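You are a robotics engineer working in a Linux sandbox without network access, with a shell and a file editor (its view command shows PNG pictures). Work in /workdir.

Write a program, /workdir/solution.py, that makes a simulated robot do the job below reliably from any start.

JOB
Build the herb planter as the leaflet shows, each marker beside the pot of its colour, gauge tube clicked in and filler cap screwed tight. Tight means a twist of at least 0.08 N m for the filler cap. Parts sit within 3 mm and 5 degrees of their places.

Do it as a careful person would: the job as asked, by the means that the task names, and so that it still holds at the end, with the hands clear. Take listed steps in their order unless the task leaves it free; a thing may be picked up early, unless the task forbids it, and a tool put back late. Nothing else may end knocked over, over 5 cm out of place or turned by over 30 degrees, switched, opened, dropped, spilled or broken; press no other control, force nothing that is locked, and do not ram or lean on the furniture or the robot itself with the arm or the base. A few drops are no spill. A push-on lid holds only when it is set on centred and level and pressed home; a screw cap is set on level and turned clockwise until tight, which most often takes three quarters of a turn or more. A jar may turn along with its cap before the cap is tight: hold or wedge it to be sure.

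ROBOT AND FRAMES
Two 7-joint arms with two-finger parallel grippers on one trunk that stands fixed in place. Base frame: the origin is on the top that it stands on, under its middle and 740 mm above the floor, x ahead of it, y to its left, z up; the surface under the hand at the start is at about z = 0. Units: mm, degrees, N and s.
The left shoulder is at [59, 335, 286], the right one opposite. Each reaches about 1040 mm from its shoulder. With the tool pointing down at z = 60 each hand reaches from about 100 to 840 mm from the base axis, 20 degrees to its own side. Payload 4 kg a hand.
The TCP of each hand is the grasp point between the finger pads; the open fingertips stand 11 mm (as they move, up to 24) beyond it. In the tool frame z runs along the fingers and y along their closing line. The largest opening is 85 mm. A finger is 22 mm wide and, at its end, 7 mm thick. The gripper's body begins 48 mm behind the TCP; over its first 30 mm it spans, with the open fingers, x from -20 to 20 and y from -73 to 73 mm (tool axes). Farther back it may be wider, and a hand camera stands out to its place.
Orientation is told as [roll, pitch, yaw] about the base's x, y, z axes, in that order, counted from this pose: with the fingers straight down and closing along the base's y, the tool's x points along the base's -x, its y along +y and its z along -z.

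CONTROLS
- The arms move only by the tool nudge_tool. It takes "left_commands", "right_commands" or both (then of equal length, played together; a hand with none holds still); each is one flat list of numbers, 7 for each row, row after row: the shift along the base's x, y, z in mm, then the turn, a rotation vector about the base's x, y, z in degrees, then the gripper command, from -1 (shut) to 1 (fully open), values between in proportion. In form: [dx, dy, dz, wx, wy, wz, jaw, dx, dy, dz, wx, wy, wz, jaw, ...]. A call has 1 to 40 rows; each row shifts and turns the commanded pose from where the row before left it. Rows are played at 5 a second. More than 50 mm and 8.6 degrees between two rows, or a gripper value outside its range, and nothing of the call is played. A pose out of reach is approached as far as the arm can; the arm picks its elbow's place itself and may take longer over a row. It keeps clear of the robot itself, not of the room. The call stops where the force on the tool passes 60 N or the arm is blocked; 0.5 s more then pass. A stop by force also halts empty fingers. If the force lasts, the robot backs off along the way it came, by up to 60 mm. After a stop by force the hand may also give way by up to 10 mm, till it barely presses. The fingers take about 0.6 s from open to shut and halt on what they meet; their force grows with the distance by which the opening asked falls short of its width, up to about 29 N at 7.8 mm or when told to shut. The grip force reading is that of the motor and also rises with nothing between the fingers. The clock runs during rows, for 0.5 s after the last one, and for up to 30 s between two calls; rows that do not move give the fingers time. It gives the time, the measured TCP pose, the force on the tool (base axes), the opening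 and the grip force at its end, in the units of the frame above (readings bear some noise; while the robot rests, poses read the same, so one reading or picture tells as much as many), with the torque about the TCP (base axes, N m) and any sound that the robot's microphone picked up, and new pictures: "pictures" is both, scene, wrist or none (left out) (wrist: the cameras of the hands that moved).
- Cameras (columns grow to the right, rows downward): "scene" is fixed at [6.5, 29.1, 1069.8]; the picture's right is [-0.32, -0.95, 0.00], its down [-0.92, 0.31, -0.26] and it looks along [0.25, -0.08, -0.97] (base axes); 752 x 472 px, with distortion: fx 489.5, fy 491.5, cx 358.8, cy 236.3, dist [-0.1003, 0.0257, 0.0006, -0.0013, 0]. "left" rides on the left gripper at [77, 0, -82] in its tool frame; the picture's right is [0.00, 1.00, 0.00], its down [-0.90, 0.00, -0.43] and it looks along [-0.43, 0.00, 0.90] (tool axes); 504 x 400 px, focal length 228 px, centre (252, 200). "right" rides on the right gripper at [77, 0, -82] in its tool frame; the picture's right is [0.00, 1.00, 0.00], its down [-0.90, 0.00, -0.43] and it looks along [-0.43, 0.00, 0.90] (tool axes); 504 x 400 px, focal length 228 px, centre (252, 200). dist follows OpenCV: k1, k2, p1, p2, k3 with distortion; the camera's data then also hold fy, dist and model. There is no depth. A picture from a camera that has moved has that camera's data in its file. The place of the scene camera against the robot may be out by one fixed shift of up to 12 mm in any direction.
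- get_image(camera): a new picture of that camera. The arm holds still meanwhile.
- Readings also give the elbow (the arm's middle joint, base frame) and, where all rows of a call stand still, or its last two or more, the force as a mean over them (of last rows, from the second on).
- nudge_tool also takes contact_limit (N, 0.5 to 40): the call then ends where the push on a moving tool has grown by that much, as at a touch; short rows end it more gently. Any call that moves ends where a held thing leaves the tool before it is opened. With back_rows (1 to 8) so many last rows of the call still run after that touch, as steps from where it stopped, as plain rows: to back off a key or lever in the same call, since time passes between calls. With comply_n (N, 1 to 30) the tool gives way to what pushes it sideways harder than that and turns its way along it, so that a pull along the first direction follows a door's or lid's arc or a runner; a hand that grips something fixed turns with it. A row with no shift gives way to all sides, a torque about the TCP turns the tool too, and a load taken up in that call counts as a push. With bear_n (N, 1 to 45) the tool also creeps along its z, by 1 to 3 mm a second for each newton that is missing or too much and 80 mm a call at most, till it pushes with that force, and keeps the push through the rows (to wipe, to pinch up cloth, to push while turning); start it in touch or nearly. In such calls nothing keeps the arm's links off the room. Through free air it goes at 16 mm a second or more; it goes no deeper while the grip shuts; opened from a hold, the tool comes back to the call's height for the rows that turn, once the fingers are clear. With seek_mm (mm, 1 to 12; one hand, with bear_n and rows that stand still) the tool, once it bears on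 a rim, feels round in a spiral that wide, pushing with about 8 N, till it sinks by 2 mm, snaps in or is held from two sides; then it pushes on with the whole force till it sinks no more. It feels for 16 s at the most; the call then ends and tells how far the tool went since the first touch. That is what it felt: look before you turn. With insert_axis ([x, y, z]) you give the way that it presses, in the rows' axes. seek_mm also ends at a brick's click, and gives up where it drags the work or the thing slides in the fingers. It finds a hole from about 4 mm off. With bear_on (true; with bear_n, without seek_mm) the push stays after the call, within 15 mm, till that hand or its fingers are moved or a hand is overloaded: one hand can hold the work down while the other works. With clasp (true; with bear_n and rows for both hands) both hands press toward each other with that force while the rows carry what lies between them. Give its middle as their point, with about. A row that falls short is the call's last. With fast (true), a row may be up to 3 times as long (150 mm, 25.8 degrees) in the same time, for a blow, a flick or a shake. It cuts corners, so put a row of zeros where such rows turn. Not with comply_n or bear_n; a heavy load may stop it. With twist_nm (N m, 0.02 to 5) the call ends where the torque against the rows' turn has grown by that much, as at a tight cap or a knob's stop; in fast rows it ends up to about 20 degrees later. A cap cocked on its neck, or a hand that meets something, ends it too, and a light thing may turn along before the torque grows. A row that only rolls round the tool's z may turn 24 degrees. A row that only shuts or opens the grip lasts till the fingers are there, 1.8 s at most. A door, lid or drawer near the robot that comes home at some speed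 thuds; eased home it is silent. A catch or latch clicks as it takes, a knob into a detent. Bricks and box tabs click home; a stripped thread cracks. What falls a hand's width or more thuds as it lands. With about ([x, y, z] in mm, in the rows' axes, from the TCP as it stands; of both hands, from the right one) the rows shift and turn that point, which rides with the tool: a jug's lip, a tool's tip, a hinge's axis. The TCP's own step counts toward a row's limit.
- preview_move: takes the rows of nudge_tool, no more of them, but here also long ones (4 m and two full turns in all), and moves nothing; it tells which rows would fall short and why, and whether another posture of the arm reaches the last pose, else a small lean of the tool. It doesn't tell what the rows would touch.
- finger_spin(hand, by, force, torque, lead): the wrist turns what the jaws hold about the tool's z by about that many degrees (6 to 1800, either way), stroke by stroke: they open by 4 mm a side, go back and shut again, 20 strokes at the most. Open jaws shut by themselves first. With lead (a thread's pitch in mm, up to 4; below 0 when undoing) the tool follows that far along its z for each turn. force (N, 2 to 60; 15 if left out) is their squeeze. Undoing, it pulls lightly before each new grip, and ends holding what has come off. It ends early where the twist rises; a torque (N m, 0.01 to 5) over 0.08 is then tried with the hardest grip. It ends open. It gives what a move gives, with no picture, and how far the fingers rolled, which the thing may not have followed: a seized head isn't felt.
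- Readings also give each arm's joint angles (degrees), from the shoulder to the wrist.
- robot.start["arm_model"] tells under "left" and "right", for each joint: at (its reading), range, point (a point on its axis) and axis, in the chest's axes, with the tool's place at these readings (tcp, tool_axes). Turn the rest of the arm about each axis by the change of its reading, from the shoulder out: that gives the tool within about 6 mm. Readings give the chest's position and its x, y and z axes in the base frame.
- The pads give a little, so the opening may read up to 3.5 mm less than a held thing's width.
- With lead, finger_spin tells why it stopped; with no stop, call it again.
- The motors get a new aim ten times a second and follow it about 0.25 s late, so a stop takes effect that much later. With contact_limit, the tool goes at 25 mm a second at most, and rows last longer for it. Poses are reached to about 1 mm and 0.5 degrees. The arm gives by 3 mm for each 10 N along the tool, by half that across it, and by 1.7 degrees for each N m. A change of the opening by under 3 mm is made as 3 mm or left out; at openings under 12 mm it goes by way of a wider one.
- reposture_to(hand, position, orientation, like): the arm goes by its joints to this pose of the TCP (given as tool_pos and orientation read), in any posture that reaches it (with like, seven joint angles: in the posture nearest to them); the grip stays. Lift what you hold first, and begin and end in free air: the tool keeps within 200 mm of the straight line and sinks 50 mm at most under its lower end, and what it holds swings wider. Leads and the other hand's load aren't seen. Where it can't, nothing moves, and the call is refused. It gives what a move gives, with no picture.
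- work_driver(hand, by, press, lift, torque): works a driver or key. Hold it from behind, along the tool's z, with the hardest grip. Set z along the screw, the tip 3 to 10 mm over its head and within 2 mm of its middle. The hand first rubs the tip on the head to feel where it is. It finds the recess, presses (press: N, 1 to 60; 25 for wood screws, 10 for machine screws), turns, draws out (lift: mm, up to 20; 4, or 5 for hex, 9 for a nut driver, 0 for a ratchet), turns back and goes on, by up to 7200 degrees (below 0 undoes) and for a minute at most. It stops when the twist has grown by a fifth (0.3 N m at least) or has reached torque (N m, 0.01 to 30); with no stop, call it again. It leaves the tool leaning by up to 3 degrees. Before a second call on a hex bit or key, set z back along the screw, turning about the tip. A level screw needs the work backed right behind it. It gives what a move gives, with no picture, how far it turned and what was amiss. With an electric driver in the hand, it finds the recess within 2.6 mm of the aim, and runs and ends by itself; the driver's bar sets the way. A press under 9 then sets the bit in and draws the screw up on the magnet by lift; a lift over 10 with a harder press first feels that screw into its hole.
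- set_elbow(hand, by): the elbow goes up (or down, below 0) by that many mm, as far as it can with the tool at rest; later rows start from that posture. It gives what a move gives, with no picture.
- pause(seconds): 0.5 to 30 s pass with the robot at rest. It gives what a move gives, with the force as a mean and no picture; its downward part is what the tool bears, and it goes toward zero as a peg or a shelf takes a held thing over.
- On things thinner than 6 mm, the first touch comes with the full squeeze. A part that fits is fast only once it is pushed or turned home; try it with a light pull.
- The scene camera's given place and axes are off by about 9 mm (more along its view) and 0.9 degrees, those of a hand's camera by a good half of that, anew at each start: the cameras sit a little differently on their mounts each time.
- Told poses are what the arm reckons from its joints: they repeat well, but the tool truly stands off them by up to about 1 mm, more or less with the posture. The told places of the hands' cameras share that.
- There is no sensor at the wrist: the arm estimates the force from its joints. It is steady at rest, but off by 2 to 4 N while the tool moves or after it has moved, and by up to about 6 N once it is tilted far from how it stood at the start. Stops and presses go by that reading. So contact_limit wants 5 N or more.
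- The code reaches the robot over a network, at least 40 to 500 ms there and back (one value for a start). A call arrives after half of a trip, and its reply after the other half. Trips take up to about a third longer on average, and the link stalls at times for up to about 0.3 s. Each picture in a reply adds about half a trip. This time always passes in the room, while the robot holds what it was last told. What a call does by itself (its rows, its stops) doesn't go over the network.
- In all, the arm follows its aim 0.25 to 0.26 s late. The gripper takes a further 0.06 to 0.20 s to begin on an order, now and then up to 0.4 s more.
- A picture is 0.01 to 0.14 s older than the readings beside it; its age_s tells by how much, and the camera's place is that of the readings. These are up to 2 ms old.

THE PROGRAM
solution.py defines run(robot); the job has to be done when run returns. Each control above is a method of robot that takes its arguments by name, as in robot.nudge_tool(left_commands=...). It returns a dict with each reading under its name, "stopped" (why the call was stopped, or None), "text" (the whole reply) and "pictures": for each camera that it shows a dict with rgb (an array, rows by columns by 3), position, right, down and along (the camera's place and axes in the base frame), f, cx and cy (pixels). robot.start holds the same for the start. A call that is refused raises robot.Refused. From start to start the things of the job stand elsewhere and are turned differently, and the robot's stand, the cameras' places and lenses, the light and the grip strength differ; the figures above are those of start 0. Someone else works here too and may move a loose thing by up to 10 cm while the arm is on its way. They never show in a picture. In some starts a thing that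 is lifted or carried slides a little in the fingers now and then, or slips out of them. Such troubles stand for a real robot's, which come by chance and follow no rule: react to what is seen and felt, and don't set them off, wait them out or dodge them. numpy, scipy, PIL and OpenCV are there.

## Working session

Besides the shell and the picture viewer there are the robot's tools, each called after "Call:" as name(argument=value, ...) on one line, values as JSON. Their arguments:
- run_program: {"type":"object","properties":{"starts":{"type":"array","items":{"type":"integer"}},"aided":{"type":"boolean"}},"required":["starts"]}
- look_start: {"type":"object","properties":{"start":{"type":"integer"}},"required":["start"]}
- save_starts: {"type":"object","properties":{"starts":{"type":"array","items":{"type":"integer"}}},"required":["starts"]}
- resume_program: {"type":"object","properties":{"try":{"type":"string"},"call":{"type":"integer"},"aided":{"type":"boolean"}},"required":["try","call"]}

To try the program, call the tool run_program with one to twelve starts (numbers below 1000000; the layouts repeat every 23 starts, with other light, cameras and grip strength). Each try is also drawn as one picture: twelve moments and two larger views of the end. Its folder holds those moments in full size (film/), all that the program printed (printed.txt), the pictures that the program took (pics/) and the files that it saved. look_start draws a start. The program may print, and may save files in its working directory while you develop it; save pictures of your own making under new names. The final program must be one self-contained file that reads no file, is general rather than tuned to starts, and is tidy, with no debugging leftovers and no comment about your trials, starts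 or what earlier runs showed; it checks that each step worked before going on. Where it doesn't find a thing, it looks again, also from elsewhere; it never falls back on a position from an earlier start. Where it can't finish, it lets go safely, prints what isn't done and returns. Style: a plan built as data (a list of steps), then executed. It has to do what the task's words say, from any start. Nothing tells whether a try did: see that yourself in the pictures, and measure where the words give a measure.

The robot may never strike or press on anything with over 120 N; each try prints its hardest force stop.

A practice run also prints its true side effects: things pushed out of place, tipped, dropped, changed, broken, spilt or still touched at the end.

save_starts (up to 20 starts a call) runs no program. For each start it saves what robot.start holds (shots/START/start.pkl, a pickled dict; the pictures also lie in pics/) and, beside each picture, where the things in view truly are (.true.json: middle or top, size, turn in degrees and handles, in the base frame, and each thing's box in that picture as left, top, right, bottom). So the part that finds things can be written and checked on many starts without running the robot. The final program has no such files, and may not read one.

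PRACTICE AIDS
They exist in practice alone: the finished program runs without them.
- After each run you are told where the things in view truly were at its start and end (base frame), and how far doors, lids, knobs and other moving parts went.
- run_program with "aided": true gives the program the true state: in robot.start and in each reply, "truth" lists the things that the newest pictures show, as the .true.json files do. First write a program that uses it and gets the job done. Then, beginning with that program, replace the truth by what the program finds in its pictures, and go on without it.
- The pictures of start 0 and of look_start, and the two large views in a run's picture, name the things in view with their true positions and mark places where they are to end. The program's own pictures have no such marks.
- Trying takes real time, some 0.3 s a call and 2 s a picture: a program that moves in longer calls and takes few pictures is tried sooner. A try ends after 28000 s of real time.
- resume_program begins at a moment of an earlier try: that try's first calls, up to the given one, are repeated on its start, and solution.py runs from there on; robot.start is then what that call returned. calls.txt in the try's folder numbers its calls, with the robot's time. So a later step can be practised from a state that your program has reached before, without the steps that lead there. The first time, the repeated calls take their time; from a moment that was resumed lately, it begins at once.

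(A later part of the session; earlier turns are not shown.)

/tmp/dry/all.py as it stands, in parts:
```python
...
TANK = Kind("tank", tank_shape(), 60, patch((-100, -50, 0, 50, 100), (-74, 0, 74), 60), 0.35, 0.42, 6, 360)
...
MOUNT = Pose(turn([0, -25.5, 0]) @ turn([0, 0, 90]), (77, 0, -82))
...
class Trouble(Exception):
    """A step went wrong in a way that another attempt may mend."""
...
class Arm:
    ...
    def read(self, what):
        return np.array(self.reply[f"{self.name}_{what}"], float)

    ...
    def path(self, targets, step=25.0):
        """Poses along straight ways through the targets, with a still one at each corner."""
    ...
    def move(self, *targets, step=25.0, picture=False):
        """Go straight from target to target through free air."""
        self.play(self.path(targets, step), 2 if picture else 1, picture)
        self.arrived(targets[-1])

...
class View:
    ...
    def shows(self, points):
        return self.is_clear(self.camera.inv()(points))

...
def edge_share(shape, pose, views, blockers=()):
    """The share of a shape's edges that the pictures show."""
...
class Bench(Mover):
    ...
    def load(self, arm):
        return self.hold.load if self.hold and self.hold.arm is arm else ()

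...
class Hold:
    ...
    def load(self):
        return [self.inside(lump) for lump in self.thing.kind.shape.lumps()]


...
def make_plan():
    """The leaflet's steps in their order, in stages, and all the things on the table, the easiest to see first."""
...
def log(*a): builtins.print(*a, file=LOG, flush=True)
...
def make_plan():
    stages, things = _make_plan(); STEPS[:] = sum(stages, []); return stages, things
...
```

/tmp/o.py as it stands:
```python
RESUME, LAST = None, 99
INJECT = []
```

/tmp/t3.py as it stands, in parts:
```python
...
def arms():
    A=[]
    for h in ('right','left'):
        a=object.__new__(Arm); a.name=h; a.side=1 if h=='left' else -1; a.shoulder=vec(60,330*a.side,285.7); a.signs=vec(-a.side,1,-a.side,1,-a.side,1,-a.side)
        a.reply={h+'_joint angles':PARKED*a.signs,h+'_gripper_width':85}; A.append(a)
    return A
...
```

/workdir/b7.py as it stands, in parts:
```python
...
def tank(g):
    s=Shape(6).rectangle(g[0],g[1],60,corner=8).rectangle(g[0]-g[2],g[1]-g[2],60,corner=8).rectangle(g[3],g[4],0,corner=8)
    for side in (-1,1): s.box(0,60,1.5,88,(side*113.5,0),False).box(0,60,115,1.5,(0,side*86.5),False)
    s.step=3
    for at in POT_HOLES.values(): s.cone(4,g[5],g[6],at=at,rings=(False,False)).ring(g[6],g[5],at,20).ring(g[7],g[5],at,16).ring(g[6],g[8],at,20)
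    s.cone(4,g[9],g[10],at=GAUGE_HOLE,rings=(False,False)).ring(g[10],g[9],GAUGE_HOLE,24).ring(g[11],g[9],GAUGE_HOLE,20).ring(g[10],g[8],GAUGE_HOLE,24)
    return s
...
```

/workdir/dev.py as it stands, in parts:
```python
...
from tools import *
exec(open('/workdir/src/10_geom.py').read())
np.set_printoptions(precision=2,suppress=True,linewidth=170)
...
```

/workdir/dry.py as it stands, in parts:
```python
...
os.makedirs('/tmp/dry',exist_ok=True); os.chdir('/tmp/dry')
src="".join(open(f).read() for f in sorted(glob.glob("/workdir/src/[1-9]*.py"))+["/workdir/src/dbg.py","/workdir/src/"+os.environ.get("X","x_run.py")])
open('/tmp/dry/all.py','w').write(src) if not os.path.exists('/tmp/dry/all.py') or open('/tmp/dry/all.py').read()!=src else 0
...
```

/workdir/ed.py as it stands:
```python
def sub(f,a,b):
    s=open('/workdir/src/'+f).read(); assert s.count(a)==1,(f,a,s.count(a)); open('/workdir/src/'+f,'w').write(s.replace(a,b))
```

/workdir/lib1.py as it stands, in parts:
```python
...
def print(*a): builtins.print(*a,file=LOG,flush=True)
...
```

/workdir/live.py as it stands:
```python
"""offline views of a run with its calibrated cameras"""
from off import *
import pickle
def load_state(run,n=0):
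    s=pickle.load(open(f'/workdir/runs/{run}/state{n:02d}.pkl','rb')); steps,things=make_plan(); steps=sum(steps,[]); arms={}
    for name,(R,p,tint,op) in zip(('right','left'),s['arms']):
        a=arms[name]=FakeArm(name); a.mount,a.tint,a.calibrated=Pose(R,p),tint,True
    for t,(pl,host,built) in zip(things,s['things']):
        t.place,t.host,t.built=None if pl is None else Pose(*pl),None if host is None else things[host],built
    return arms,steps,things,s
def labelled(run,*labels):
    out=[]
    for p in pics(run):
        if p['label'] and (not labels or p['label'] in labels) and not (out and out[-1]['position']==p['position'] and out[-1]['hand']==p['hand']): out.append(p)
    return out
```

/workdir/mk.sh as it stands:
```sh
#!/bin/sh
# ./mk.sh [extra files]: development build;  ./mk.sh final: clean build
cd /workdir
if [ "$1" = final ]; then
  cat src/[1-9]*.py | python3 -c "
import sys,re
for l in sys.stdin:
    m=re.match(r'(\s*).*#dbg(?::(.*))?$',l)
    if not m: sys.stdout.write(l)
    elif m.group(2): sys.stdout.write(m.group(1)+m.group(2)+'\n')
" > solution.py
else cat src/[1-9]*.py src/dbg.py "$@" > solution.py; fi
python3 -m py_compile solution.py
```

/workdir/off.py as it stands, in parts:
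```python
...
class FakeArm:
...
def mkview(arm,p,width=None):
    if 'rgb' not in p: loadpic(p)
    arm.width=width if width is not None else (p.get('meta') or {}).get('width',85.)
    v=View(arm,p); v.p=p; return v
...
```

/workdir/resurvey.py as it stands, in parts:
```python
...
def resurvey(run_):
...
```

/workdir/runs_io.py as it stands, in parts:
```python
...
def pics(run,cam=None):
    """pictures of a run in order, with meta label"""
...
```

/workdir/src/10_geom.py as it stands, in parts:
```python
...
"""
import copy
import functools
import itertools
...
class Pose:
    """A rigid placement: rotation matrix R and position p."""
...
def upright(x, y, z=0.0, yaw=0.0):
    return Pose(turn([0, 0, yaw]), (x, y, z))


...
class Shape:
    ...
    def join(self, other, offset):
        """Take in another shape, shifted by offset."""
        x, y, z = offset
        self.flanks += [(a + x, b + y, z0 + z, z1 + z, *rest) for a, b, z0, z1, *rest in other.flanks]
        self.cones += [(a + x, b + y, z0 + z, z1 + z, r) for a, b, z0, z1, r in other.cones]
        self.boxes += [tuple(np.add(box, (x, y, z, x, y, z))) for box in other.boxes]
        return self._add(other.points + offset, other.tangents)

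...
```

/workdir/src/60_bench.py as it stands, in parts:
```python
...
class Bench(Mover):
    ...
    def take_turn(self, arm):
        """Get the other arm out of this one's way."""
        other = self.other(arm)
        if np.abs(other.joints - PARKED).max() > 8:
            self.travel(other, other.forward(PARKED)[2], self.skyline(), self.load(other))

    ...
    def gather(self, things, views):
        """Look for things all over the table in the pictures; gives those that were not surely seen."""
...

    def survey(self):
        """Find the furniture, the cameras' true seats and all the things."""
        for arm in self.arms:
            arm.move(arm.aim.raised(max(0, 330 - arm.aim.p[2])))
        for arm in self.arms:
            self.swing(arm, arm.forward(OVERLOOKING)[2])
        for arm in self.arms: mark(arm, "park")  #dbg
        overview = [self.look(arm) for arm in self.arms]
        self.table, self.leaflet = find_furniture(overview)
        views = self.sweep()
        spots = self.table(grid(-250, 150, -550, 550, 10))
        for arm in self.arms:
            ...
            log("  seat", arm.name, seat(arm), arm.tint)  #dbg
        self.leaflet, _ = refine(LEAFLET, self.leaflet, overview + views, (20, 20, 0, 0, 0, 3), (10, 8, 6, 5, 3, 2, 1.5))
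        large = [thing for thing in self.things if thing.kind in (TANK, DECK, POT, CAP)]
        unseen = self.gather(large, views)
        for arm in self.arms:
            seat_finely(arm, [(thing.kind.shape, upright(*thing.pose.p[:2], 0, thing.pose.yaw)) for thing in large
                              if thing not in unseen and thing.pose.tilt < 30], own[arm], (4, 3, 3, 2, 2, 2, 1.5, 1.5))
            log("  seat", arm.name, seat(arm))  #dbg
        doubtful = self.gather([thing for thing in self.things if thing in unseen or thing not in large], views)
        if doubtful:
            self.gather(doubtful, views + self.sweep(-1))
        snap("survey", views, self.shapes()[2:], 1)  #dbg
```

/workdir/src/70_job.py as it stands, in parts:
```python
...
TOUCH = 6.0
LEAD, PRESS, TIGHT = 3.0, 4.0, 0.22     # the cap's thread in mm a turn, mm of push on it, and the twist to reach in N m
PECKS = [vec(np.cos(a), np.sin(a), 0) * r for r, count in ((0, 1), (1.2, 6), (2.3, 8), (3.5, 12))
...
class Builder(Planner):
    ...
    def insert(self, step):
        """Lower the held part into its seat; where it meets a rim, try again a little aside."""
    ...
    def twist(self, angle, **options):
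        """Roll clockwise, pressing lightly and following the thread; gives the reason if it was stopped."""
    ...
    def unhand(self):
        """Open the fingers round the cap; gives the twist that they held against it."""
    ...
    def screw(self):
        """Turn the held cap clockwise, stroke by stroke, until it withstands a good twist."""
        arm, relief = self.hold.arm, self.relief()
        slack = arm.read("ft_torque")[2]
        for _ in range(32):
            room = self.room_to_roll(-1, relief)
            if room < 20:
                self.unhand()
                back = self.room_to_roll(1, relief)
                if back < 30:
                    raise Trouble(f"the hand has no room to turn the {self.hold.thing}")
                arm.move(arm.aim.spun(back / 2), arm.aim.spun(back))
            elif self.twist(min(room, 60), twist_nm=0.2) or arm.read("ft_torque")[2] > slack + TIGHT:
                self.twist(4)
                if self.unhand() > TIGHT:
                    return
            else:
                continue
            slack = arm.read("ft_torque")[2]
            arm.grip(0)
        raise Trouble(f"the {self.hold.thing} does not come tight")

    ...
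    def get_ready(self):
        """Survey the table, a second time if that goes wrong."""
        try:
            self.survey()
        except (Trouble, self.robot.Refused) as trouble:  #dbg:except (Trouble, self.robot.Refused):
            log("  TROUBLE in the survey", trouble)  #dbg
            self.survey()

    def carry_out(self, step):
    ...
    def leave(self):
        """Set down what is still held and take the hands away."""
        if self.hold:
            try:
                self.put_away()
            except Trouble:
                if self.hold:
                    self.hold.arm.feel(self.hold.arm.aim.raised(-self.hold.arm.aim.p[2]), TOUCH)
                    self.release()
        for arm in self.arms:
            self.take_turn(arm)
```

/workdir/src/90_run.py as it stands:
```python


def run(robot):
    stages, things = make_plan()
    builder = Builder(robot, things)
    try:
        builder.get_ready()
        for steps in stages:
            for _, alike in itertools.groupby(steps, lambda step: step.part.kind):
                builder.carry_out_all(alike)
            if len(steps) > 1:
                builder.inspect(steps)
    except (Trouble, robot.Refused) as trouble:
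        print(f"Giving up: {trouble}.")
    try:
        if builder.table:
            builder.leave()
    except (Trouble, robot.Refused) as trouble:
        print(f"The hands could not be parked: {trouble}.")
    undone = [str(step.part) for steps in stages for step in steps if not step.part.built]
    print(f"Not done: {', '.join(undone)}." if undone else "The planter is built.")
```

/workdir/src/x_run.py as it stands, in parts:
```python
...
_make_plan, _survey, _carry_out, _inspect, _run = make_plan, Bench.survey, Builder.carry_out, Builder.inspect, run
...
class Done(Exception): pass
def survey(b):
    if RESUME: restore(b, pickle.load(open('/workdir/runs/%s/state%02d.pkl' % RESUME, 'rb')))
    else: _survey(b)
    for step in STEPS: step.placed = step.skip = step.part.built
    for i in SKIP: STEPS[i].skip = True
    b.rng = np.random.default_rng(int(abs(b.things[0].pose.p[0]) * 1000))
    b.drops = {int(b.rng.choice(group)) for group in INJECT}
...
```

```bash
cd /workdir; cat resurvey.py; cat runs_io.py; cat drops.py | head -50
```

```text
"""python3 resurvey.py RUN: survey offline on the recorded pictures; writes runs/RUN/state00.pkl if missing"""
import resource
from runs_io import *
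text=open('/workdir/dry.py').read()
exec(text.split("class FV:")[0])
def resurvey(run_):
    global LOG
    LOG=open('/tmp/dry/%s_survey.txt'%run_,'w')
    queue={h:[p for p in pics(run_,h) if p['label'] in ('park','visit')] for h in ('left','right')}
    queue={h:[p for i,p in enumerate(q) if i==0 or p['position']!=q[i-1]['position']] for h,q in queue.items()}
    queue={h:[p for i,p in enumerate(q) if i==0 or p['label']!='park'] for h,q in queue.items()}
    def look(self,arm):
        return View(arm,loadpic(dict(queue[arm.name].pop(0))))
    Bench.look=look
    _visit=Bench.visit
    Bench.visit=lambda self,arm,*a,**k: _visit(self,arm,*a,**k) if queue[arm.name] else []
    steps,things=make_plan(); b=Builder(Counted(Fake()),things); t0=time.process_time()
    _survey(b); Bench.visit=_visit
    print(run_,'cpu %.0f'%(time.process_time()-t0),'MB',resource.getrusage(0).ru_maxrss//1024,'missing',[str(t) for t in things if t.place is None])
    f='/workdir/runs/%s/state00.pkl'%run_
    if not os.path.exists(f): pickle.dump(state_of(b),open(f,'wb'))
    return b
if __name__=='__main__':
    for r in sys.argv[1:]: resurvey(r)
import json,glob,os,numpy as np
from tools import rd
def pics(run,cam=None):
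    """pictures of a run in order, with meta label"""
    d=f'/workdir/runs/{run}'
    meta=[json.loads(l) for l in open(d+'/meta.jsonl')] if os.path.exists(d+'/meta.jsonl') else []
    out=[]
    for f in sorted(glob.glob(d+'/pics/*.json'),key=lambda f:(int(os.path.basename(f).split('_')[0]),f)):
        if 'true' in f or 'scene' in f: continue
        p=json.load(open(f)); p['name']=os.path.basename(f)[:-5]; p['hand']=p['name'].split('_')[1]
        if cam and p['hand']!=cam: continue
        p['file']=f[:-5]+'.png'
        m=[m for m in meta if m['hand']==p['hand'] and np.abs(np.array(m['pos'])-p['position']).max()<0.06]
        p['label']=m[0]['label'] if m else None; p['meta']=m[0] if m else None
        out.append(p)
    return out
def loadpic(p):
    p['rgb']=rd(p['file']); return p
"""the dropped-part data of run 020"""
from live import *
import json
def drop_list():
    return [(f.split('/')[-2],int(f[-6:-4])) for f in sorted(glob.glob('/workdir/runs/020_*/drop*.pkl'))]
_P={}
def load_drop(run,n,with_views=True):
    s=pickle.load(open(f'/workdir/runs/{run}/drop{n:02d}.pkl','rb')); steps,things=make_plan(); arms={}
    for name,(R,p,tint,op) in zip(('right','left'),s['arms']):
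        a=arms[name]=FakeArm(name); a.mount,a.tint,a.calibrated=Pose(R,p),tint,True
    for t,(pl,host,built) in zip(things,s['things']): t.place=None if pl is None else Pose(*pl)
    b=object.__new__(Builder); b.things=things; b.table=Pose(*s['table']); b.leaflet=Pose(*s['leaflet']); b.ghosts=[]; b.hold=None; b.failures=[]
    thing=things[s['index']]
    meta=[m for m in map(json.loads,open(f'/workdir/runs/{run}/meta.jsonl')) if m['label']=='drop%02d'%n]
    if run not in _P: _P[run]=pics(run)
    views=[]
    for m in meta if with_views else []:
        p=dict([p for p in _P[run] if p['hand']==m['hand'] and np.abs(np.array(m['pos'])-p['position']).max()<0.06][-1]); views.append(mkview(arms[m['hand']],p,m['width']))
    T=[t for m in meta for t in m['truth'] or [] if t['name'].split()[-1]==thing.kind.name.split()[-1] and (thing.colour not in POT_HOLES or thing.colour in t['name'])]
    others=[t.pose(t.kind.pivot) for t in things if t.kind is thing.kind and t.place is not None and t.colour==thing.colour]
    T=[t for t in T if all(np.hypot(*(vec(*t['centre'])-o)[:2])>12 for o in others)]
    T=sorted(T,key=lambda t:np.hypot(*(vec(*t['centre'])-s['spot'])[:2]))
    return b,thing,views,s['spot'],(T[0] if T else None)
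def crop(v,point,mm=130,size=200,gamma=.75,items=()):
    local=v.camera.inv()(point); k=size/(mm*v.focal/max(local[2],50)); c=v.pixels(local)
    im=np.clip(255*(v.rgb/255.)**gamma,0,255).astype(np.uint8)
    M=np.array([[k,0,size/2-k*c[0]],[0,k,size/2-k*c[1]]]); im=cv2.warpAffine(im,M,(size,size),flags=cv2.INTER_CUBIC)
    for shape,pose in items:
        P,_=seen_outline(shape,pose,v); 
        for p in v.pixels(P[P[:,2]>20])*k+M[:,2]:
            if abs(p).max()<2000: cv2.circle(im,tuple(np.int32(p*8)),7,(255,0,0),-1,cv2.LINE_AA,3)
    return im
def label(im,text): return cv2.putText(im.copy(),text,(3,12),0,.42,(255,255,0),1)
```

```bash
cd /workdir; cat > /tmp/tankviews.py <<'E'
import sys; sys.path.insert(0,'/workdir')
from drops import *
for run in sys.argv[1:]:
    s=pickle.load(open(f'/workdir/runs/{run}/state00.pkl','rb')); _,things=make_plan(); arms={}
    for name,(R,p,tint,op) in zip(('right','left'),s['arms']):
        a=arms[name]=FakeArm(name); a.mount,a.tint,a.calibrated=Pose(R,p),tint,True
    pose=Pose(*s['things'][0][0]); P=pics(run)
    M=[m for m in map(json.loads,open(f'/workdir/runs/{run}/meta.jsonl')) if m['n']<=s['n'] and m['label']=='visit']
    out=[]; old=upright(304,-180,0,171)
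    for m in M:
        v=mkview(arms[m['hand']],dict([p for p in P if p['hand']==m['hand'] and np.abs(np.array(m['pos'])-p['position']).max()<0.06][0]),m['width'])
        sh=v.shows(pose(TANK.spots)).mean()
        out.append('%s%.1f:%.2f'%(m['hand'][0],sh,edge_share(TANK.shape,pose,[v]))+('/%.2f z%.0f'%(edge_share(TANK.shape,old,[v]),v.tool.p[2]) if '52' in run else '') if sh>.4 else '-')
    print(run[4:],' '.join(out))
E
timeout 500 python3 /tmp/tankviews.py $(ls runs | grep -E '^02[25]_')
```

```text
start23 - - r0.5:0.60 r0.9:0.66 r1.0:0.59 r0.9:0.59 - - - l0.9:0.50 l0.9:0.54 l0.8:0.51 l0.8:0.53 r0.7:0.56 r1.0:0.61 r0.6:0.51 r1.0:0.57
start24 - r0.5:0.62 r0.7:0.60 r1.0:0.66 r0.9:0.68 r0.9:0.69 - - - l0.8:0.60 l0.7:0.58 l0.8:0.65 l0.7:0.58 r0.9:0.73 r1.0:0.66 r0.7:0.72 r0.9:0.66
start25 - r0.6:0.59 - r0.9:0.66 r0.8:0.62 r0.9:0.64 - - - l0.8:0.59 l1.0:0.67 l0.8:0.64 l1.0:0.66 r0.9:0.61 r0.8:0.62 r0.9:0.59 r0.9:0.65
start26 - - r0.7:0.63 r0.9:0.62 r1.0:0.61 r0.9:0.62 - l1.0:0.72 - l0.9:0.52 l0.8:0.62 l0.9:0.60 l0.8:0.55 r0.9:0.57 r1.0:0.59 r0.9:0.58 r0.9:0.47
start27 - r0.5:0.62 r0.7:0.66 r0.9:0.74 r1.0:0.71 r0.9:0.69 - - - l0.8:0.46 l0.9:0.44 l0.8:0.48 l0.9:0.48 r0.7:0.76 r1.0:0.75 r0.6:0.69 r0.9:0.72
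start33 - r0.5:0.51 - r0.9:0.55 r0.9:0.53 - l1.0:0.65 - l0.5:0.60 l0.9:0.56 l1.0:0.60 l0.9:0.49 l0.7:0.56 r0.7:0.46 r0.9:0.51 r0.7:0.49 r0.9:0.48
start40 
start51 - r0.6:0.65 r0.7:0.69 r0.9:0.71 r0.9:0.74 r1.0:0.72 - l0.9:0.63 - l0.8:0.66 l0.9:0.63 l0.8:0.67 l0.8:0.64 r0.9:0.79 r1.0:0.76 r0.9:0.75 r0.9:0.77
start52 - - - r0.9:0.29/0.67 z236 r0.9:0.25/0.64 z236 r0.9:0.29/0.72 z236 - - - l0.8:0.20/0.24 z121 l0.9:0.61/0.27 z220 l0.7:0.51/0.23 z120 l0.9:0.54/0.25 z170 r0.8:0.43/0.15 z121 r0.9:0.56/0.21 z221 r0.7:0.45/0.16 z121 r0.9:0.51/0.17 z151
start53 - - r0.6:0.66 r0.9:0.68 r1.0:0.67 r0.9:0.65 - - - l0.8:0.66 l0.9:0.67 l0.8:0.66 l0.9:0.63 r0.8:0.69 r1.0:0.69 r0.6:0.67 r0.9:0.71
start54 - - r0.6:0.63 r0.9:0.63 r1.0:0.68 r0.9:0.65 - - - l0.9:0.46 l1.0:0.50 l0.9:0.45 l0.9:0.52 r0.8:0.76 r1.0:0.66 r0.6:0.69 r0.9:0.68
start55 - - - r0.8:0.66 r0.7:0.59 r0.9:0.66 - - - l0.7:0.55 l0.9:0.56 l0.7:0.47 l0.9:0.56 r0.7:0.54 r0.8:0.60 r0.8:0.58 r0.8:0.57
start57 - - r0.5:0.68 r0.9:0.77 r1.0:0.77 r0.9:0.77 - - - l0.9:0.52 l0.9:0.49 l0.9:0.57 l0.8:0.50 r0.6:0.77 r1.0:0.77 r0.6:0.76 r0.9:0.76
start63 - - r0.7:0.54 r0.8:0.51 - - - l0.9:0.54 l0.9:0.57 l0.7:0.47 l1.0:0.52 l0.6:0.53 l0.9:0.53 r0.7:0.46 r1.0:0.49 r0.8:0.43 r1.0:0.48
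```

```bash
cd /workdir; python3 - <<'E'
from ed import sub
sub('10_geom.py','import copy\n','import contextlib\nimport copy\n')
sub('70_job.py','''        """Survey the table, a second time if that goes wrong."""
        try:
            self.survey()
        except (Trouble, self.robot.Refused) as trouble:  #dbg:except (Trouble, self.robot.Refused):
            log("  TROUBLE in the survey", trouble)  #dbg
            self.survey()
''','''        """Survey the table; anew where that goes wrong, as when the tank is moved meanwhile."""
        with contextlib.suppress(Trouble, self.robot.Refused):
            return self.survey(strict=True)
        log("  TROUBLE in the survey")  #dbg
        self.leave()
        self.survey(strict=False)
''')
sub('70_job.py','''        for arm in self.arms:
            self.take_turn(arm)
''','''        for arm in self.arms if self.table else ():
            self.take_turn(arm)
''')
sub('90_run.py','''        if builder.table:
            builder.leave()
''','''        builder.leave()
''')
sub('60_bench.py','''    def survey(self):
        """Find the furniture, the cameras' true seats and all the things."""
        for arm in self.arms:
            arm.move(''','''    def survey(self, strict):
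        """Find the furniture, the cameras' true seats and all the things; if strict, all pictures have to agree on the tank."""
        for thing in self.things:
            thing.place = None
        for arm in self.arms:
            arm.mount, arm.calibrated = MOUNT, False
            arm.move(''')
sub('60_bench.py','''        doubtful = self.gather([thing for thing in self.things if thing in unseen''','''        shares = [edge_share(TANK.shape, tank.pose, [view]) for view in views if view.shows(tank.pose(TANK.spots)).mean() > 0.6]
        log("  tank shares", ["%.2f" % share for share in shares])  #dbg
        if strict and min(shares, default=0) < 0.35:
            raise Trouble("the pictures disagree on where the tank stands")
        doubtful = self.gather([thing for thing in self.things if thing in unseen''')
sub('x_run.py','def survey(b):','def survey(b, strict):')
sub('x_run.py','else: _survey(b)','else: _survey(b, strict)')
sub('70_job.py','LEAD, PRESS, TIGHT = 3.0, 4.0, 0.22 ','LEAD, PRESS, TIGHT = 3.0, 4.0, 0.21 ')
sub('70_job.py','''        """Turn the held cap clockwise, stroke by stroke, until it withstands a good twist."""
        arm, relief = self.hold.arm, self.relief()
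        slack = arm.read("ft_torque")[2]
''','''        """Turn the held cap clockwise, stroke by stroke, until it withstands a good twist twice, or a far greater one once."""
        arm, relief = self.hold.arm, self.relief()
        slack, withstood = arm.read("ft_torque")[2], 0.0
''')
sub('70_job.py','''                if self.unhand() > TIGHT:
                    return
''','''                held = self.unhand()
                withstood = withstood + held if held > TIGHT else 0.0
                if withstood > 1.5 * TIGHT:
                    return
''')
E
sed -i 's/_survey(b); Bench/_survey(b, True); Bench/' resurvey.py
awk '/^STEP 17/,/^STEP 19/' runs/025_start52/log.txt | grep -vE "check|empty|foot seen|open T|in hand|colours" | cut -c1-210 | head -120
```

```text
STEP 17 purple marker call 374 t 949 cpu 116 real 1759
   direct cost 4.34
   left at [623.5  91.5  -0.3] tilt 0 lean 0 width 4.8 opening 24.8 [-22.6  54.1   0.   66.2   0.   59.6  84.5]
    refit purple marker 1 share 0.78 moved [-0.7  0.4  0.2  0.1  0.1 -0.1] z -0.1
    refit purple marker 2 share 0.76 moved [-0.5 -0.1  0.1  0.   0.6 -0. ] z 0.0
    shut on 4.8 33.1 left 0.2 [ 0.8  0.3  0.5 -0.1  0.   0.1]
    goal cost 5.41 rise 22 [ -80.5   45.     0.    75.6    0.    59.4 -112.7]
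      [383 nudge_tool t=967] heard: thud
      [384 reposture_to t=967] stopped (left hand): the held thing left the tool; the commanded pose is now the measured one
  TROUBLE the left arm was stopped: stopped (left hand): the held thing left the tool; the commanded pose is now the measured one
  DROPPED at [625.1  94.8 197.8]
   sighted purple marker 3 0.67 [566.2 108.4   2.9] -113 95 | 0.67 [566.1 108.3   3. ] -113 95 | 0.60 [566.1 108.3   3.1] -112 94
   sighted purple marker 4 0.69 [566.5 108.2   3.3] -113 95 | 0.60 [566.5 108.2   3.3] -113 95 | 0.60 [566.5 108.2   3.4] -113 95
   sighted yellow marker 4 0.60 [545.4  32.9   2.6] -4 96 | 0.60 [545.4  32.9   2.7] -4 95 | 0.59 [545.4  33.    2.8] 177 95
   direct cost inf
   stopover cost 7.15 [356.4   1.   -0. ] yaw 60 tilt 0
   right at [608.7  90.3   7. ] tilt 95 lean 60 width 5.6 opening 14.6 [  64.1   71.7    0.    68.2   71.6   65.7 -135.1]
    refit purple marker 1 share 0.72 moved [ 2.   0.1 -1.  -0.  -0.1  0. ] z 7.3
    refit purple marker 2 share 0.58 moved [-0.7  0.2  1.  -0.   0.7 -0.1] z 7.3
    shut on 6.0 33.5 left 0.2 [ 1.1 -0.   0.5 -0.1 -0.2 -0. ]
    goal cost 0.64 rise 7 [ 26.6  52.    0.   91.  -32.4  62.1 -34.7]
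    held 0.34 / 0.34 width 6.0 [-0.1 -0.1 -0.1 -0.1  0.  -0. ]
      [410 nudge_tool t=1076] stopped in row 8 (right hand): TOUCH
    set down, left 1.0
   sighted purple marker 4 0.60 [310.   52.1   4.5] -159 94 | 0.31 [311.7  47.4   4.9] -159 95 | 0.28 [311.8  47.4   5. ] -159 94
   direct cost inf
   stopover cost 10.09 [256.7 128.1   6.9] yaw 120 tilt 95
   right at [326.4   9.3   8. ] tilt 94 lean 1 width 29.6 opening 49.6 [ 57.2  42.    0.  105.    1.   32.3  53. ]
    refit purple marker 1 share 0.67 moved [-0.  -0.1  0.3 -0.   0.3 -0. ] z 8.0
    refit purple marker 2 share 0.68 moved [ 0.2 -0.4 -0.1  0.  -0.   0. ] z 7.6
    shut on 30.4 35.6 left -0.7 [-0.2  0.8  0.3  0.   0.1  0.1]
    goal cost 0.15 rise 7 [ 63.7  49.2   0.   86.8  -0.2  44.1 -33.6]
    held 0.34 / 0.73 width 30.0 [ 0.3 -3.3  0.9 -2.6 -0.   0. ]
    SLID
      [433 nudge_tool t=1167] stopped in row 9 (right hand): TOUCH
    set down, left 0.6
   sighted purple marker 4 0.71 [296.6 150.4   4.3] 120 95 | 0.62 [296.6 150.4   4.3] 120 95 | 0.62 [296.6 150.3   4.3] 120 95
   direct cost inf
   stopover cost 6.58 [566.4 301.   -0. ] yaw 0 tilt 0
   left at [256.9 127.5   8. ] tilt 95 lean 60 width 29.6 opening 49.6 [  13.    67.5   28.    96.9    9.5   68.9 -146.8]
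    refit purple marker 1 share 0.74 moved [ 0.7 -0.2  1.7 -0.   0.4 -0. ] z 7.6
    refit purple marker 2 share 0.74 moved [-0.  -1.3 -0.9 -0.   0.1 -0. ] z 6.3
    shut on 30.0 35.7 left 0.3 [-0.8 -0.2 -0.2 -0.3 -0.1  0.1]
    goal cost 0.66 rise 7 [-23.9  52.9   0.   83.1 -35.1  64.4 -44.7]
    held 0.67 / 0.68 width 30.0 [ 0.  -1.  -0.6 -0.5 -0.  -0. ]
      [457 nudge_tool t=1267] stopped in row 7 (left hand): TOUCH
    set down, left 3.8
   sighted purple marker 4 0.77 [567.3 301.2  45.9] 0 0 | 0.76 [567.3 301.2  45.9] -180 0 | 0.35 [567.3 301.   47. ] 149 0
   direct cost 3.79
   left at [567.3 301.2  -0.1] tilt 0 lean 0 width 4.8 opening 24.8 [-3.2 43.   0.  91.3 -0.  45.7  3.3]
    refit purple marker 1 share 0.75 moved [-0.5  0.3 -0.3 -0.2  0.7 -0. ] z -0.3
    refit purple marker 2 share 0.74 moved [-0.3 -0.1  0.3  0.2  0.5 -0.2] z -0.0
    shut on 4.8 33.0 left 0.0 [ 0.7 -1.   1.  -0.2  0.2  0. ]
    goal cost 5.27 rise 22 [ -80.5   45.     0.    75.7    0.    59.3 -112.7]
    held 0.47 / 0.52 width 4.8 [ 0.  -0.  -0.9  0.  -0.  -0. ]
    refit deck 1 share 0.73 moved [ 0.8  0.2 -0.2  0.   0.   0.1] z 52.8
    held 0.47 / 0.51 width 4.8 [ 0.   0.  -0.7  0.  -0.   0. ]
    refit deck 2 share 0.70 moved [ 0.4 -0.1  0.2  0.   0.   0.1] z 52.9
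      [483 nudge_tool t=1341] stopped in row 10 (left hand): TOUCH
    lowered [0. 0. 0.] left 1.2 off [-0.4 -0.6  1.2] F [1.6 0.4 1.8]
STEP 18 yellow marker call 485 t 1344 cpu 268 real 2501
   direct cost inf
   stopover cost 11.35 [543.5 261.3   6.9] yaw 150 tilt 95
   left at [548.3  78.6   7. ] tilt 96 lean 0 width 5.6 opening 25.6 [-27.5  50.4   0.   83.6  -0.   46.  113.9]
    refit yellow marker 1 share 0.67 moved [ 0.1 -0.4 -0.1 -0.  -0.   0. ] z 6.6
    refit yellow marker 2 share 0.68 moved [ 0.1 -0.2  0.1 -0.  -0.1  0. ] z 6.4
    shut on 6.0 34.2 left -0.2 [ 0.4  0.7  1.4  0.1  0.  -0.1]
    goal cost 0.37 rise 7 [  -8.4   44.7    0.    97.8   -1.4   37.1 -110.5]
    held 0.08 / 0.18 width 6.0 [ 0.   1.5  0.4 -0.1  0.   0. ]
      [497 nudge_tool t=1404] stopped in row 9 (left hand): TOUCH
    set down, left -0.9
   sighted yellow marker 4 0.72 [567. 302.   3.] 150 95 | 0.72 [567. 302.   3.] 150 95 | 0.64 [567.  301.9   2.8] 150 96
   direct cost 4.49
   stopover cost 4.22 [566.4 301.   -0. ] yaw 0 tilt 0
   left at [544.3 262.1   6.7] tilt 95 lean 50 width 29.6 opening 49.6 [  16.6   73.1    0.    52.7   32.1   94.2 -145.8]
    refit yellow marker 1 share 0.68 moved [-0.7 -0.3  0.3  0.   0.2 -0. ] z 6.4
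    refit yellow marker 2 share 0.75 moved [ 0.5  0.7  0.4  0.  -0.4  0. ] z 7.0
    shut on 30.0 35.9 left -0.2 [-1.1 -0.6  0.2  0.  -0.2  0. ]
    goal cost 1.10 rise 7 [22.5 56.1  0.  84.6 44.5 67.6 39.2]
    held 0.68 / 0.74 width 30.0 [-0.1 -1.1 -0.4 -0.6  0.  -0. ]
      [520 nudge_tool t=1497] stopped in row 8 (left hand): TOUCH
    set down, left 2.2
   sighted yellow marker 4 0.75 [566.9 301.2  46. ] 0 0 | 0.75 [566.9 301.2  46. ] -180 0 | 0.42 [566.9 301.4  47.1] 20 0
   direct cost 1.75
   left at [566.9 301.2  -0. ] tilt 0 lean 0 width 4.8 opening 24.8 [-3.3 42.2  0.  93.1 -0.  44.6  3.3]
    refit yellow marker 1 share 0.73 moved [-0.1 -0.2 -0.1 -0.3  0.4  0.2] z -0.1
    refit yellow marker 2 share 0.80 moved [-0.4  0.1  0.2  0.2  0.6 -0. ] z 0.1
    shut on 4.8 33.2 left -0.1 [ 0.6 -1.1  0.8  0.2  0.2  0. ]
    goal cost 1.30 rise 22 [-64.8  35.5   0.   95.3   0.   49.2  51.9]
    held 0.53 / 0.55 width 4.8 [-0.  -0.   1.4  0.   0.  -0. ]
    refit deck 1 share 0.64 moved [-1.4 -0.6  0.8  0.  -0.  -0.1] z 53.8
    held 0.49 / 0.50 width 4.8 [ 0.   0.  -0.1 -0.   0.   0. ]
    refit deck 2 share 0.58 moved [-0.1 -0.   0.   0.  -0.  -0. ] z 53.8
      [546 nudge_tool t=1569] stopped in row 5 (left hand): TOUCH
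    lowered [0. 0. 0.] left 15.2 off [ 0.2  0.2 15.2] F [0.6 1.8 1.4]
      [548 nudge_tool t=1573] stopped in row 9 (left hand): TOUCH
    lowered [1.2 0.  0. ] left 0.3 off [0.5 0.9 0.3] F [ 0.2 -1.1  1.3]
STEP 19 orange marker call 550 t 1577 cpu 324 real 2875
```

```bash
cd /workdir; ./mk.sh src/x_run.py /tmp/o.py; python3 dry.py 025_start52 025_start57; ls runs/025_start52/pics | head -5; ls runs/025_start52/film | head -20
cat > /tmp/t17.py <<'E'
import sys; sys.path.insert(0,'/workdir'); sys.argv=['x']
exec(open('/workdir/resurvey.py').read().split("if __name__")[0])
for r in ('025_start52','025_start63'):
    try: resurvey(r)
    except Trouble as e: print(r,'Trouble',e)
    print([l for l in open('/tmp/dry/%s_survey.txt'%r) if 'shares' in l])
E
timeout 400 python3 /tmp/t17.py
```

```text
The planter is built.
025_start52 17s sim 958 strain 0.8 END 391 957.6894689721455 undone [] 1.1 0.0 1.3 0.9 2.0 2.1 1.7 8.5 2.2 0.1 3.0 0.1 1.9 0.7 1.3 1.4 0.7 1.9 5.1 2.1 1.8
     STEP 6 filler cap  TROUBLE the hand has no room to turn the filler cap
The planter is built.
025_start57 16s sim 963 strain 0.7 END 398 963.2577781206735 undone [] 1.1 0.8 0.7 3.9 0.9 1.3 1.7 inf 3.1 0.1 4.2 0.3 2.0 0.1 1.4 0.8 0.7 1.6 3.3 3.3 1.4
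     STEP 6 filler cap  TROUBLE the hand has no room to turn the filler cap
000_left.json
000_left.png
000_right.json
000_right.png
000_scene.json
00_0s.png
01_46s.png
02_96s.png
03_180s.png
04_257s.png
05_357s.png
06_561s.png
07_780s.png
08_1043s.png
09_1234s.png
10_1467s.png
11_1645s.png
025_start52 Trouble the pictures disagree on where the tank stands
["  tank shares ['0.29', '0.24', '0.29', '0.20', '0.61', '0.51', '0.54', '0.43', '0.56', '0.45', '0.51']\n"]
025_start63 cpu 73 MB 415 missing []
["  tank shares ['0.53', '0.51', '0.55', '0.57', '0.47', '0.52', '0.53', '0.46', '0.49', '0.43', '0.48']\n"]
```

Call:
run_program(starts=[60,61,62,64,65,66,52])

```text
start 60: the program ran to its end; ended at 1301 s after 473 calls; force stops 0; side effects: none; picture: runs/026_start60/film.png
truly, at the start (base frame, mm): planter tank middle [288.0, -214.0, 30.0], turned -87.0 degrees; planter deck middle [191.0, -513.0, 16.0], turned 90.0 degrees; wick middle [485.0, -193.0, 23.0], turned -105.0 degrees; green herb pot middle [393.0, -35.0, 36.0], turned -93.0 degrees; clear dome middle [124.0, -90.0, 29.0], turned 180.0 degrees; green marker middle [543.0, 73.0, 28.0], turned 146.0 degrees; wick middle [583.0, -454.0, 23.0], turned -79.0 degrees; purple herb pot middle [149.0, 115.0, 36.0], turned 174.0 degrees; clear dome middle [265.0, 194.0, 29.0], turned 175.0 degrees; purple marker middle [348.0, 81.0, 28.0], turned 1.0 degrees; wick middle [499.0, -236.0, 23.0], turned -93.0 degrees; yellow herb pot middle [307.0, -42.0, 36.0], turned 6.0 degrees; clear dome middle [64.0, 204.0, 29.0], turned -149.0 degrees; yellow marker middle [422.0, 59.0, 28.0], turned -84.0 degrees; wick middle [422.0, -212.0, 23.0], turned 142.0 degrees; orange herb pot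 middle [275.0, 70.0, 36.0], turned -2.0 degrees
truly, at the end (base frame, mm): planter tank middle [288.0, -216.0, 30.0], turned -87.0 degrees; planter deck middle [288.0, -216.0, 69.0], turned -87.0 degrees; green herb pot middle [323.0, -144.0, 73.0], turned -136.0 degrees; clear dome middle [248.0, -229.0, 105.0], turned 152.0 degrees; green marker middle [359.0, -179.0, 78.0], turned 93.0 degrees; purple herb pot middle [328.0, -224.0, 73.0], turned 13.0 degrees; clear dome middle [322.0, -144.0, 105.0], turned 88.0 degrees; purple marker middle [363.0, -259.0, 78.0], turned -87.0 degrees; yellow herb pot middle [244.0, -149.0, 73.0], turned -52.0 degrees; clear dome middle [243.0, -149.0, 105.0], turned -146.0 degrees; yellow marker middle [213.0, -186.0, 78.0], turned -87.0 degrees; orange herb pot middle [248.0, -228.0, 73.0], turned -15.0 degrees; clear dome middle [328.0, -224.0, 105.0], turned -22.0 degrees; orange marker middle [217.0, -266.0, 78.0], turned -87.0 degrees; level float middle [337.0, -291.0, 45.0], turned -30.0 degrees; gauge tube middle [336.0, -292.0, 91.0], turned -109.0 degrees
The planter is built.

start 61: the program ran to its end; ended at 1080 s after 446 calls; force stops 0; side effects: none; picture: runs/026_start61/film.png
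truly, at the start (base frame, mm): planter tank middle [241.0, -173.0, 30.0], turned 10.0 degrees; planter deck middle [271.0, -534.0, 16.0], turned -23.0 degrees; wick middle [366.0, -328.0, 23.0], turned -66.0 degrees; green herb pot middle [396.0, 16.0, 36.0], turned -179.0 degrees; clear dome middle [616.0, 202.0, 29.0], turned 178.0 degrees; green marker middle [408.0, 83.0, 28.0], turned 122.0 degrees; wick middle [401.0, -238.0, 23.0], turned 58.0 degrees; purple herb pot middle [314.0, -5.0, 36.0], turned 107.0 degrees; clear dome middle [322.0, 247.0, 29.0], turned 168.0 degrees; purple marker middle [534.0, 239.0, 28.0], turned -118.0 degrees; wick middle [537.0, -569.0, 23.0], turned 37.0 degrees; yellow herb pot middle [134.0, -11.0, 36.0], turned 164.0 degrees; clear dome middle [418.0, -151.0, 29.0], turned -165.0 degrees; yellow marker middle [537.0, 15.0, 28.0], turned 34.0 degrees; wick middle [559.0, -500.0, 23.0], turned 161.0 degrees; orange herb pot middle [278.0, 93.0, 36.0], turned -39.0 degrees
truly, at the end (base frame, mm): planter tank middle [241.0, -176.0, 30.0], turned 9.0 degrees; planter deck middle [241.0, -176.0, 69.0], turned 9.0 degrees; green herb pot middle [166.0, -149.0, 73.0], turned 161.0 degrees; clear dome middle [179.0, -229.0, 105.0], turned -97.0 degrees; green marker middle [196.0, -110.0, 78.0], turned -171.0 degrees; purple herb pot middle [244.0, -136.0, 73.0], turned -4.0 degrees; clear dome middle [166.0, -149.0, 105.0], turned 163.0 degrees; purple marker middle [275.0, -97.0, 78.0], turned -170.0 degrees; yellow herb pot middle [179.0, -228.0, 73.0], turned -126.0 degrees; clear dome middle [258.0, -216.0, 105.0], turned -171.0 degrees; yellow marker middle [220.0, -254.0, 78.0], turned 9.0 degrees; orange herb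 pot middle [259.0, -215.0, 73.0], turned -150.0 degrees; clear dome middle [245.0, -135.0, 105.0], turned -12.0 degrees; orange marker middle [299.0, -241.0, 78.0], turned -171.0 degrees; level float middle [311.0, -119.0, 45.0], turned 40.0 degrees; gauge tube middle [311.0, -119.0, 91.0], turned 167.0 degrees
The planter is built.

start 62: the program ran to its end; ended at 1118 s after 436 calls; force stops 0; side effects: none; picture: runs/026_start62/film.png
truly, at the start (base frame, mm): planter tank middle [305.0, -188.0, 30.0], turned -90.0 degrees; planter deck middle [207.0, -523.0, 16.0], turned 30.0 degrees; wick middle [139.0, -244.0, 23.0], turned -57.0 degrees; green herb pot middle [395.0, -1.0, 36.0], turned -87.0 degrees; clear dome middle [135.0, 104.0, 29.0], turned -65.0 degrees; green marker middle [386.0, 128.0, 28.0], turned -116.0 degrees; wick middle [528.0, -533.0, 23.0], turned -39.0 degrees; purple herb pot middle [151.0, -46.0, 36.0], turned -59.0 degrees; clear dome middle [340.0, 221.0, 29.0], turned 56.0 degrees; purple marker middle [461.0, 237.0, 28.0], turned 7.0 degrees; wick middle [513.0, -381.0, 23.0], turned 93.0 degrees; yellow herb pot middle [273.0, 4.0, 36.0], turned -176.0 degrees; clear dome middle [149.0, 250.0, 29.0], turned -11.0 degrees; yellow marker middle [474.0, -49.0, 28.0], turned 179.0 degrees; wick middle [393.0, -477.0, 23.0], turned 29.0 degrees; orange herb pot middle [290.0, 115.0, 36.0], turned -81.0 degrees
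truly, at the end (base frame, mm): planter tank middle [307.0, -187.0, 30.0], turned -90.0 degrees; planter deck middle [307.0, -187.0, 69.0], turned -90.0 degrees; green herb pot middle [348.0, -117.0, 73.0], turned -87.0 degrees; clear dome middle [266.0, -117.0, 105.0], turned -96.0 degrees; green marker middle [380.0, -153.0, 78.0], turned 90.0 degrees; purple herb pot middle [348.0, -197.0, 73.0], turned 75.0 degrees; clear dome middle [267.0, -197.0, 105.0], turned 86.0 degrees; purple marker middle [380.0, -233.0, 78.0], turned -90.0 degrees; yellow herb pot middle [267.0, -117.0, 73.0], turned -176.0 degrees; clear dome middle [348.0, -198.0, 105.0], turned -12.0 degrees; yellow marker middle [234.0, -154.0, 78.0], turned 90.0 degrees; orange herb pot middle [267.0, -197.0, 73.0], turned -171.0 degrees; clear dome middle [349.0, -117.0, 105.0], turned 2.0 degrees; orange marker middle [234.0, -233.0, 78.0], turned -90.0 degrees; level float middle [352.0, -265.0, 45.0], turned -12.0 degrees; gauge tube middle [352.0, -265.0, 91.0], turned 82.0 degrees
The planter is built.

start 64: the program ran to its end; ended at 1162 s after 454 calls; force stops 0; side effects: none; picture: runs/026_start64/film.png
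truly, at the start (base frame, mm): planter tank middle [289.0, -180.0, 30.0], turned -92.0 degrees; planter deck middle [245.0, -481.0, 16.0], turned -85.0 degrees; wick middle [524.0, -485.0, 23.0], turned -150.0 degrees; green herb pot middle [283.0, -12.0, 36.0], turned 176.0 degrees; clear dome middle [105.0, 165.0, 29.0], turned -118.0 degrees; green marker middle [454.0, 103.0, 32.0], turned -11.0 degrees; wick middle [406.0, -112.0, 23.0], turned -103.0 degrees; purple herb pot middle [148.0, 72.0, 36.0], turned -103.0 degrees; clear dome middle [185.0, 209.0, 29.0], turned 70.0 degrees; purple marker middle [552.0, 85.0, 28.0], turned 131.0 degrees; wick middle [490.0, -313.0, 23.0], turned -90.0 degrees; yellow herb pot middle [111.0, -12.0, 36.0], turned -9.0 degrees; clear dome middle [595.0, 175.0, 29.0], turned 96.0 degrees; yellow marker middle [470.0, -41.0, 28.0], turned -89.0 degrees; wick middle [405.0, -549.0, 23.0], turned 6.0 degrees; orange herb pot middle [291.0, 114.0, 36.0], turned -179.0 degrees
truly, at the end (base frame, mm): planter tank middle [290.0, -182.0, 30.0], turned -93.0 degrees; planter deck middle [291.0, -183.0, 69.0], turned -93.0 degrees; green herb pot middle [334.0, -116.0, 73.0], turned 144.0 degrees; clear dome middle [254.0, -111.0, 105.0], turned -120.0 degrees; green marker middle [365.0, -153.0, 78.0], turned 87.0 degrees; purple herb pot middle [330.0, -196.0, 73.0], turned -76.0 degrees; clear dome middle [330.0, -195.0, 105.0], turned -7.0 degrees; purple marker middle [361.0, -233.0, 78.0], turned 87.0 degrees; yellow herb pot middle [253.0, -111.0, 73.0], turned 4.0 degrees; clear dome middle [250.0, -191.0, 105.0], turned 94.0 degrees; yellow marker middle [220.0, -145.0, 78.0], turned -93.0 degrees; orange herb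 pot middle [250.0, -192.0, 73.0], turned -136.0 degrees; clear dome middle [333.0, -116.0, 105.0], turned 10.0 degrees; orange marker middle [216.0, -225.0, 78.0], turned -93.0 degrees; level float middle [331.0, -263.0, 45.0], turned -12.0 degrees; gauge tube middle [332.0, -263.0, 91.0], turned 79.0 degrees
The planter is built.

start 65: the program ran to its end; ended at 1216 s after 463 calls; force stops 0; side effects: none; picture: runs/026_start65/film.png
truly, at the start (base frame, mm): planter tank middle [305.0, -188.0, 30.0], turned -90.0 degrees; planter deck middle [249.0, -485.0, 16.0], turned -20.0 degrees; wick middle [372.0, -333.0, 23.0], turned -61.0 degrees; green herb pot middle [361.0, -25.0, 36.0], turned -97.0 degrees; clear dome middle [79.0, 146.0, 29.0], turned 128.0 degrees; green marker middle [480.0, 77.0, 33.0], turned -86.0 degrees; wick middle [543.0, -605.0, 23.0], turned -105.0 degrees; purple herb pot middle [170.0, 71.0, 36.0], turned 116.0 degrees; clear dome middle [309.0, 188.0, 29.0], turned 135.0 degrees; purple marker middle [642.0, 93.0, 28.0], turned -81.0 degrees; wick middle [172.0, -232.0, 23.0], turned -124.0 degrees; yellow herb pot middle [276.0, -26.0, 36.0], turned -91.0 degrees; yellow marker middle [485.0, 23.0, 33.0], turned -86.0 degrees; wick middle [523.0, -427.0, 23.0], turned -156.0 degrees; orange herb pot middle [387.0, 63.0, 36.0], turned 120.0 degrees; clear dome middle [610.0, 223.0, 29.0], turned -58.0 degrees
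truly, at the end (base frame, mm): planter tank middle [304.0, -187.0, 30.0], turned -91.0 degrees; planter deck middle [304.0, -186.0, 69.0], turned -91.0 degrees; green herb pot middle [345.0, -116.0, 73.0], turned -113.0 degrees; clear dome middle [265.0, -195.0, 105.0], turned 127.0 degrees; green marker middle [378.0, -153.0, 78.0], turned -91.0 degrees; purple herb pot middle [344.0, -196.0, 73.0], turned -80.0 degrees; clear dome middle [346.0, -117.0, 105.0], turned 149.0 degrees; purple marker middle [377.0, -233.0, 78.0], turned 89.0 degrees; yellow herb pot middle [265.0, -115.0, 73.0], turned -30.0 degrees; clear dome middle [344.0, -196.0, 105.0], turned 164.0 degrees; yellow marker middle [232.0, -151.0, 78.0], turned 89.0 degrees; orange herb pot middle [265.0, -195.0, 73.0], turned 164.0 degrees; clear dome middle [265.0, -115.0, 105.0], turned -147.0 degrees; orange marker middle [231.0, -231.0, 78.0], turned 89.0 degrees; level float middle [348.0, -265.0, 45.0], turned -36.0 degrees; gauge tube middle [349.0, -265.0, 91.0], turned 97.0 degrees
The planter is built.

start 66: the program ran to its end; ended at 1198 s after 460 calls; force stops 0; side effects: none; picture: runs/026_start66/film.png
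truly, at the start (base frame, mm): planter tank middle [305.0, -88.0, 30.0], turned -90.0 degrees; planter deck middle [272.0, -371.0, 16.0], turned -89.0 degrees; wick middle [488.0, -187.0, 23.0], turned 0.0 degrees; green herb pot middle [382.0, 86.0, 36.0], turned -93.0 degrees; clear dome middle [84.0, 121.0, 29.0], turned -179.0 degrees; green marker middle [472.0, 193.0, 33.0], turned 52.0 degrees; wick middle [143.0, -192.0, 23.0], turned -170.0 degrees; purple herb pot middle [272.0, 232.0, 36.0], turned -176.0 degrees; clear dome middle [203.0, 361.0, 29.0], turned -27.0 degrees; purple marker middle [396.0, 290.0, 28.0], turned 120.0 degrees; wick middle [433.0, -30.0, 23.0], turned -3.0 degrees; yellow herb pot middle [270.0, 103.0, 36.0], turned 117.0 degrees; clear dome middle [300.0, 356.0, 29.0], turned -12.0 degrees; yellow marker middle [478.0, 53.0, 28.0], turned 137.0 degrees; wick middle [530.0, -327.0, 23.0], turned 54.0 degrees; orange herb pot middle [366.0, 200.0, 36.0], turned -74.0 degrees
truly, at the end (base frame, mm): planter tank middle [307.0, -89.0, 30.0], turned -90.0 degrees; planter deck middle [307.0, -89.0, 69.0], turned -90.0 degrees; green herb pot middle [348.0, -19.0, 73.0], turned -113.0 degrees; clear dome middle [348.0, -20.0, 105.0], turned -179.0 degrees; green marker middle [380.0, -55.0, 78.0], turned -90.0 degrees; purple herb pot middle [348.0, -99.0, 73.0], turned 169.0 degrees; clear dome middle [348.0, -99.0, 105.0], turned -28.0 degrees; purple marker middle [381.0, -135.0, 78.0], turned 90.0 degrees; yellow herb pot middle [267.0, -20.0, 73.0], turned 118.0 degrees; clear dome middle [268.0, -21.0, 105.0], turned 22.0 degrees; yellow marker middle [234.0, -56.0, 78.0], turned 90.0 degrees; orange herb pot middle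 [268.0, -99.0, 73.0], turned -179.0 degrees; clear dome middle [269.0, -100.0, 105.0], turned 131.0 degrees; orange marker middle [235.0, -136.0, 78.0], turned 90.0 degrees; gauge tube middle [353.0, -167.0, 91.0], turned 7.0 degrees; filler cap middle [268.0, -168.0, 73.0], turned 56.0 degrees
The planter is built.

start 52: the program ran to its end; ended at 1876 s after 626 calls; force stops 0; side effects: none; picture: runs/026_start52/film.png
truly, at the start (base frame, mm): planter tank middle [304.0, -180.0, 30.0], turned 171.0 degrees; planter deck middle [214.0, -539.0, 16.0], turned 46.0 degrees; wick middle [475.0, -152.0, 23.0], turned 114.0 degrees; green herb pot middle [403.0, -25.0, 36.0], turned -94.0 degrees; clear dome middle [220.0, 357.0, 29.0], turned -16.0 degrees; green marker middle [477.0, -40.0, 28.0], turned -130.0 degrees; wick middle [276.0, -360.0, 23.0], turned 157.0 degrees; purple herb pot middle [183.0, 94.0, 36.0], turned -94.0 degrees; clear dome middle [193.0, 236.0, 29.0], turned 51.0 degrees; purple marker middle [623.0, 90.0, 28.0], turned -118.0 degrees; wick middle [624.0, -434.0, 23.0], turned 132.0 degrees; yellow herb pot middle [313.0, -24.0, 36.0], turned -89.0 degrees; clear dome middle [347.0, 200.0, 29.0], turned -88.0 degrees; yellow marker middle [565.0, 85.0, 28.0], turned -13.0 degrees; wick middle [580.0, -428.0, 23.0], turned 25.0 degrees; orange herb pot middle [291.0, 69.0, 36.0], turned -72.0 degrees
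truly, at the end (base frame, mm): planter tank middle [302.0, -182.0, 30.0], turned 167.0 degrees; planter deck middle [301.0, -182.0, 69.0], turned 167.0 degrees; green herb pot middle [361.0, -237.0, 73.0], turned -152.0 degrees; clear dome middle [220.0, 357.0, 29.0], turned -16.0 degrees; green marker middle [477.0, -40.0, 28.0], turned -130.0 degrees; purple herb pot middle [284.0, -219.0, 73.0], turned -17.0 degrees; clear dome middle [126.0, 378.0, 23.0], turned -13.0 degrees; purple marker middle [623.0, 90.0, 28.0], turned -118.0 degrees; yellow herb pot middle [379.0, -158.0, 73.0], turned -102.0 degrees; clear dome middle [347.0, 200.0, 29.0], turned -88.0 degrees; yellow marker middle [565.0, 85.0, 28.0], turned -13.0 degrees; orange herb pot middle [302.0, -140.0, 73.0], turned -55.0 degrees; clear dome middle [126.0, -3.0, 29.0], turned 113.0 degrees; orange marker middle [584.0, 169.0, 28.0], turned -139.0 degrees; gauge tube middle [215.0, -208.0, 91.0], turned 81.0 degrees; filler cap middle [235.0, -126.0, 73.0], turned -173.0 degrees
```

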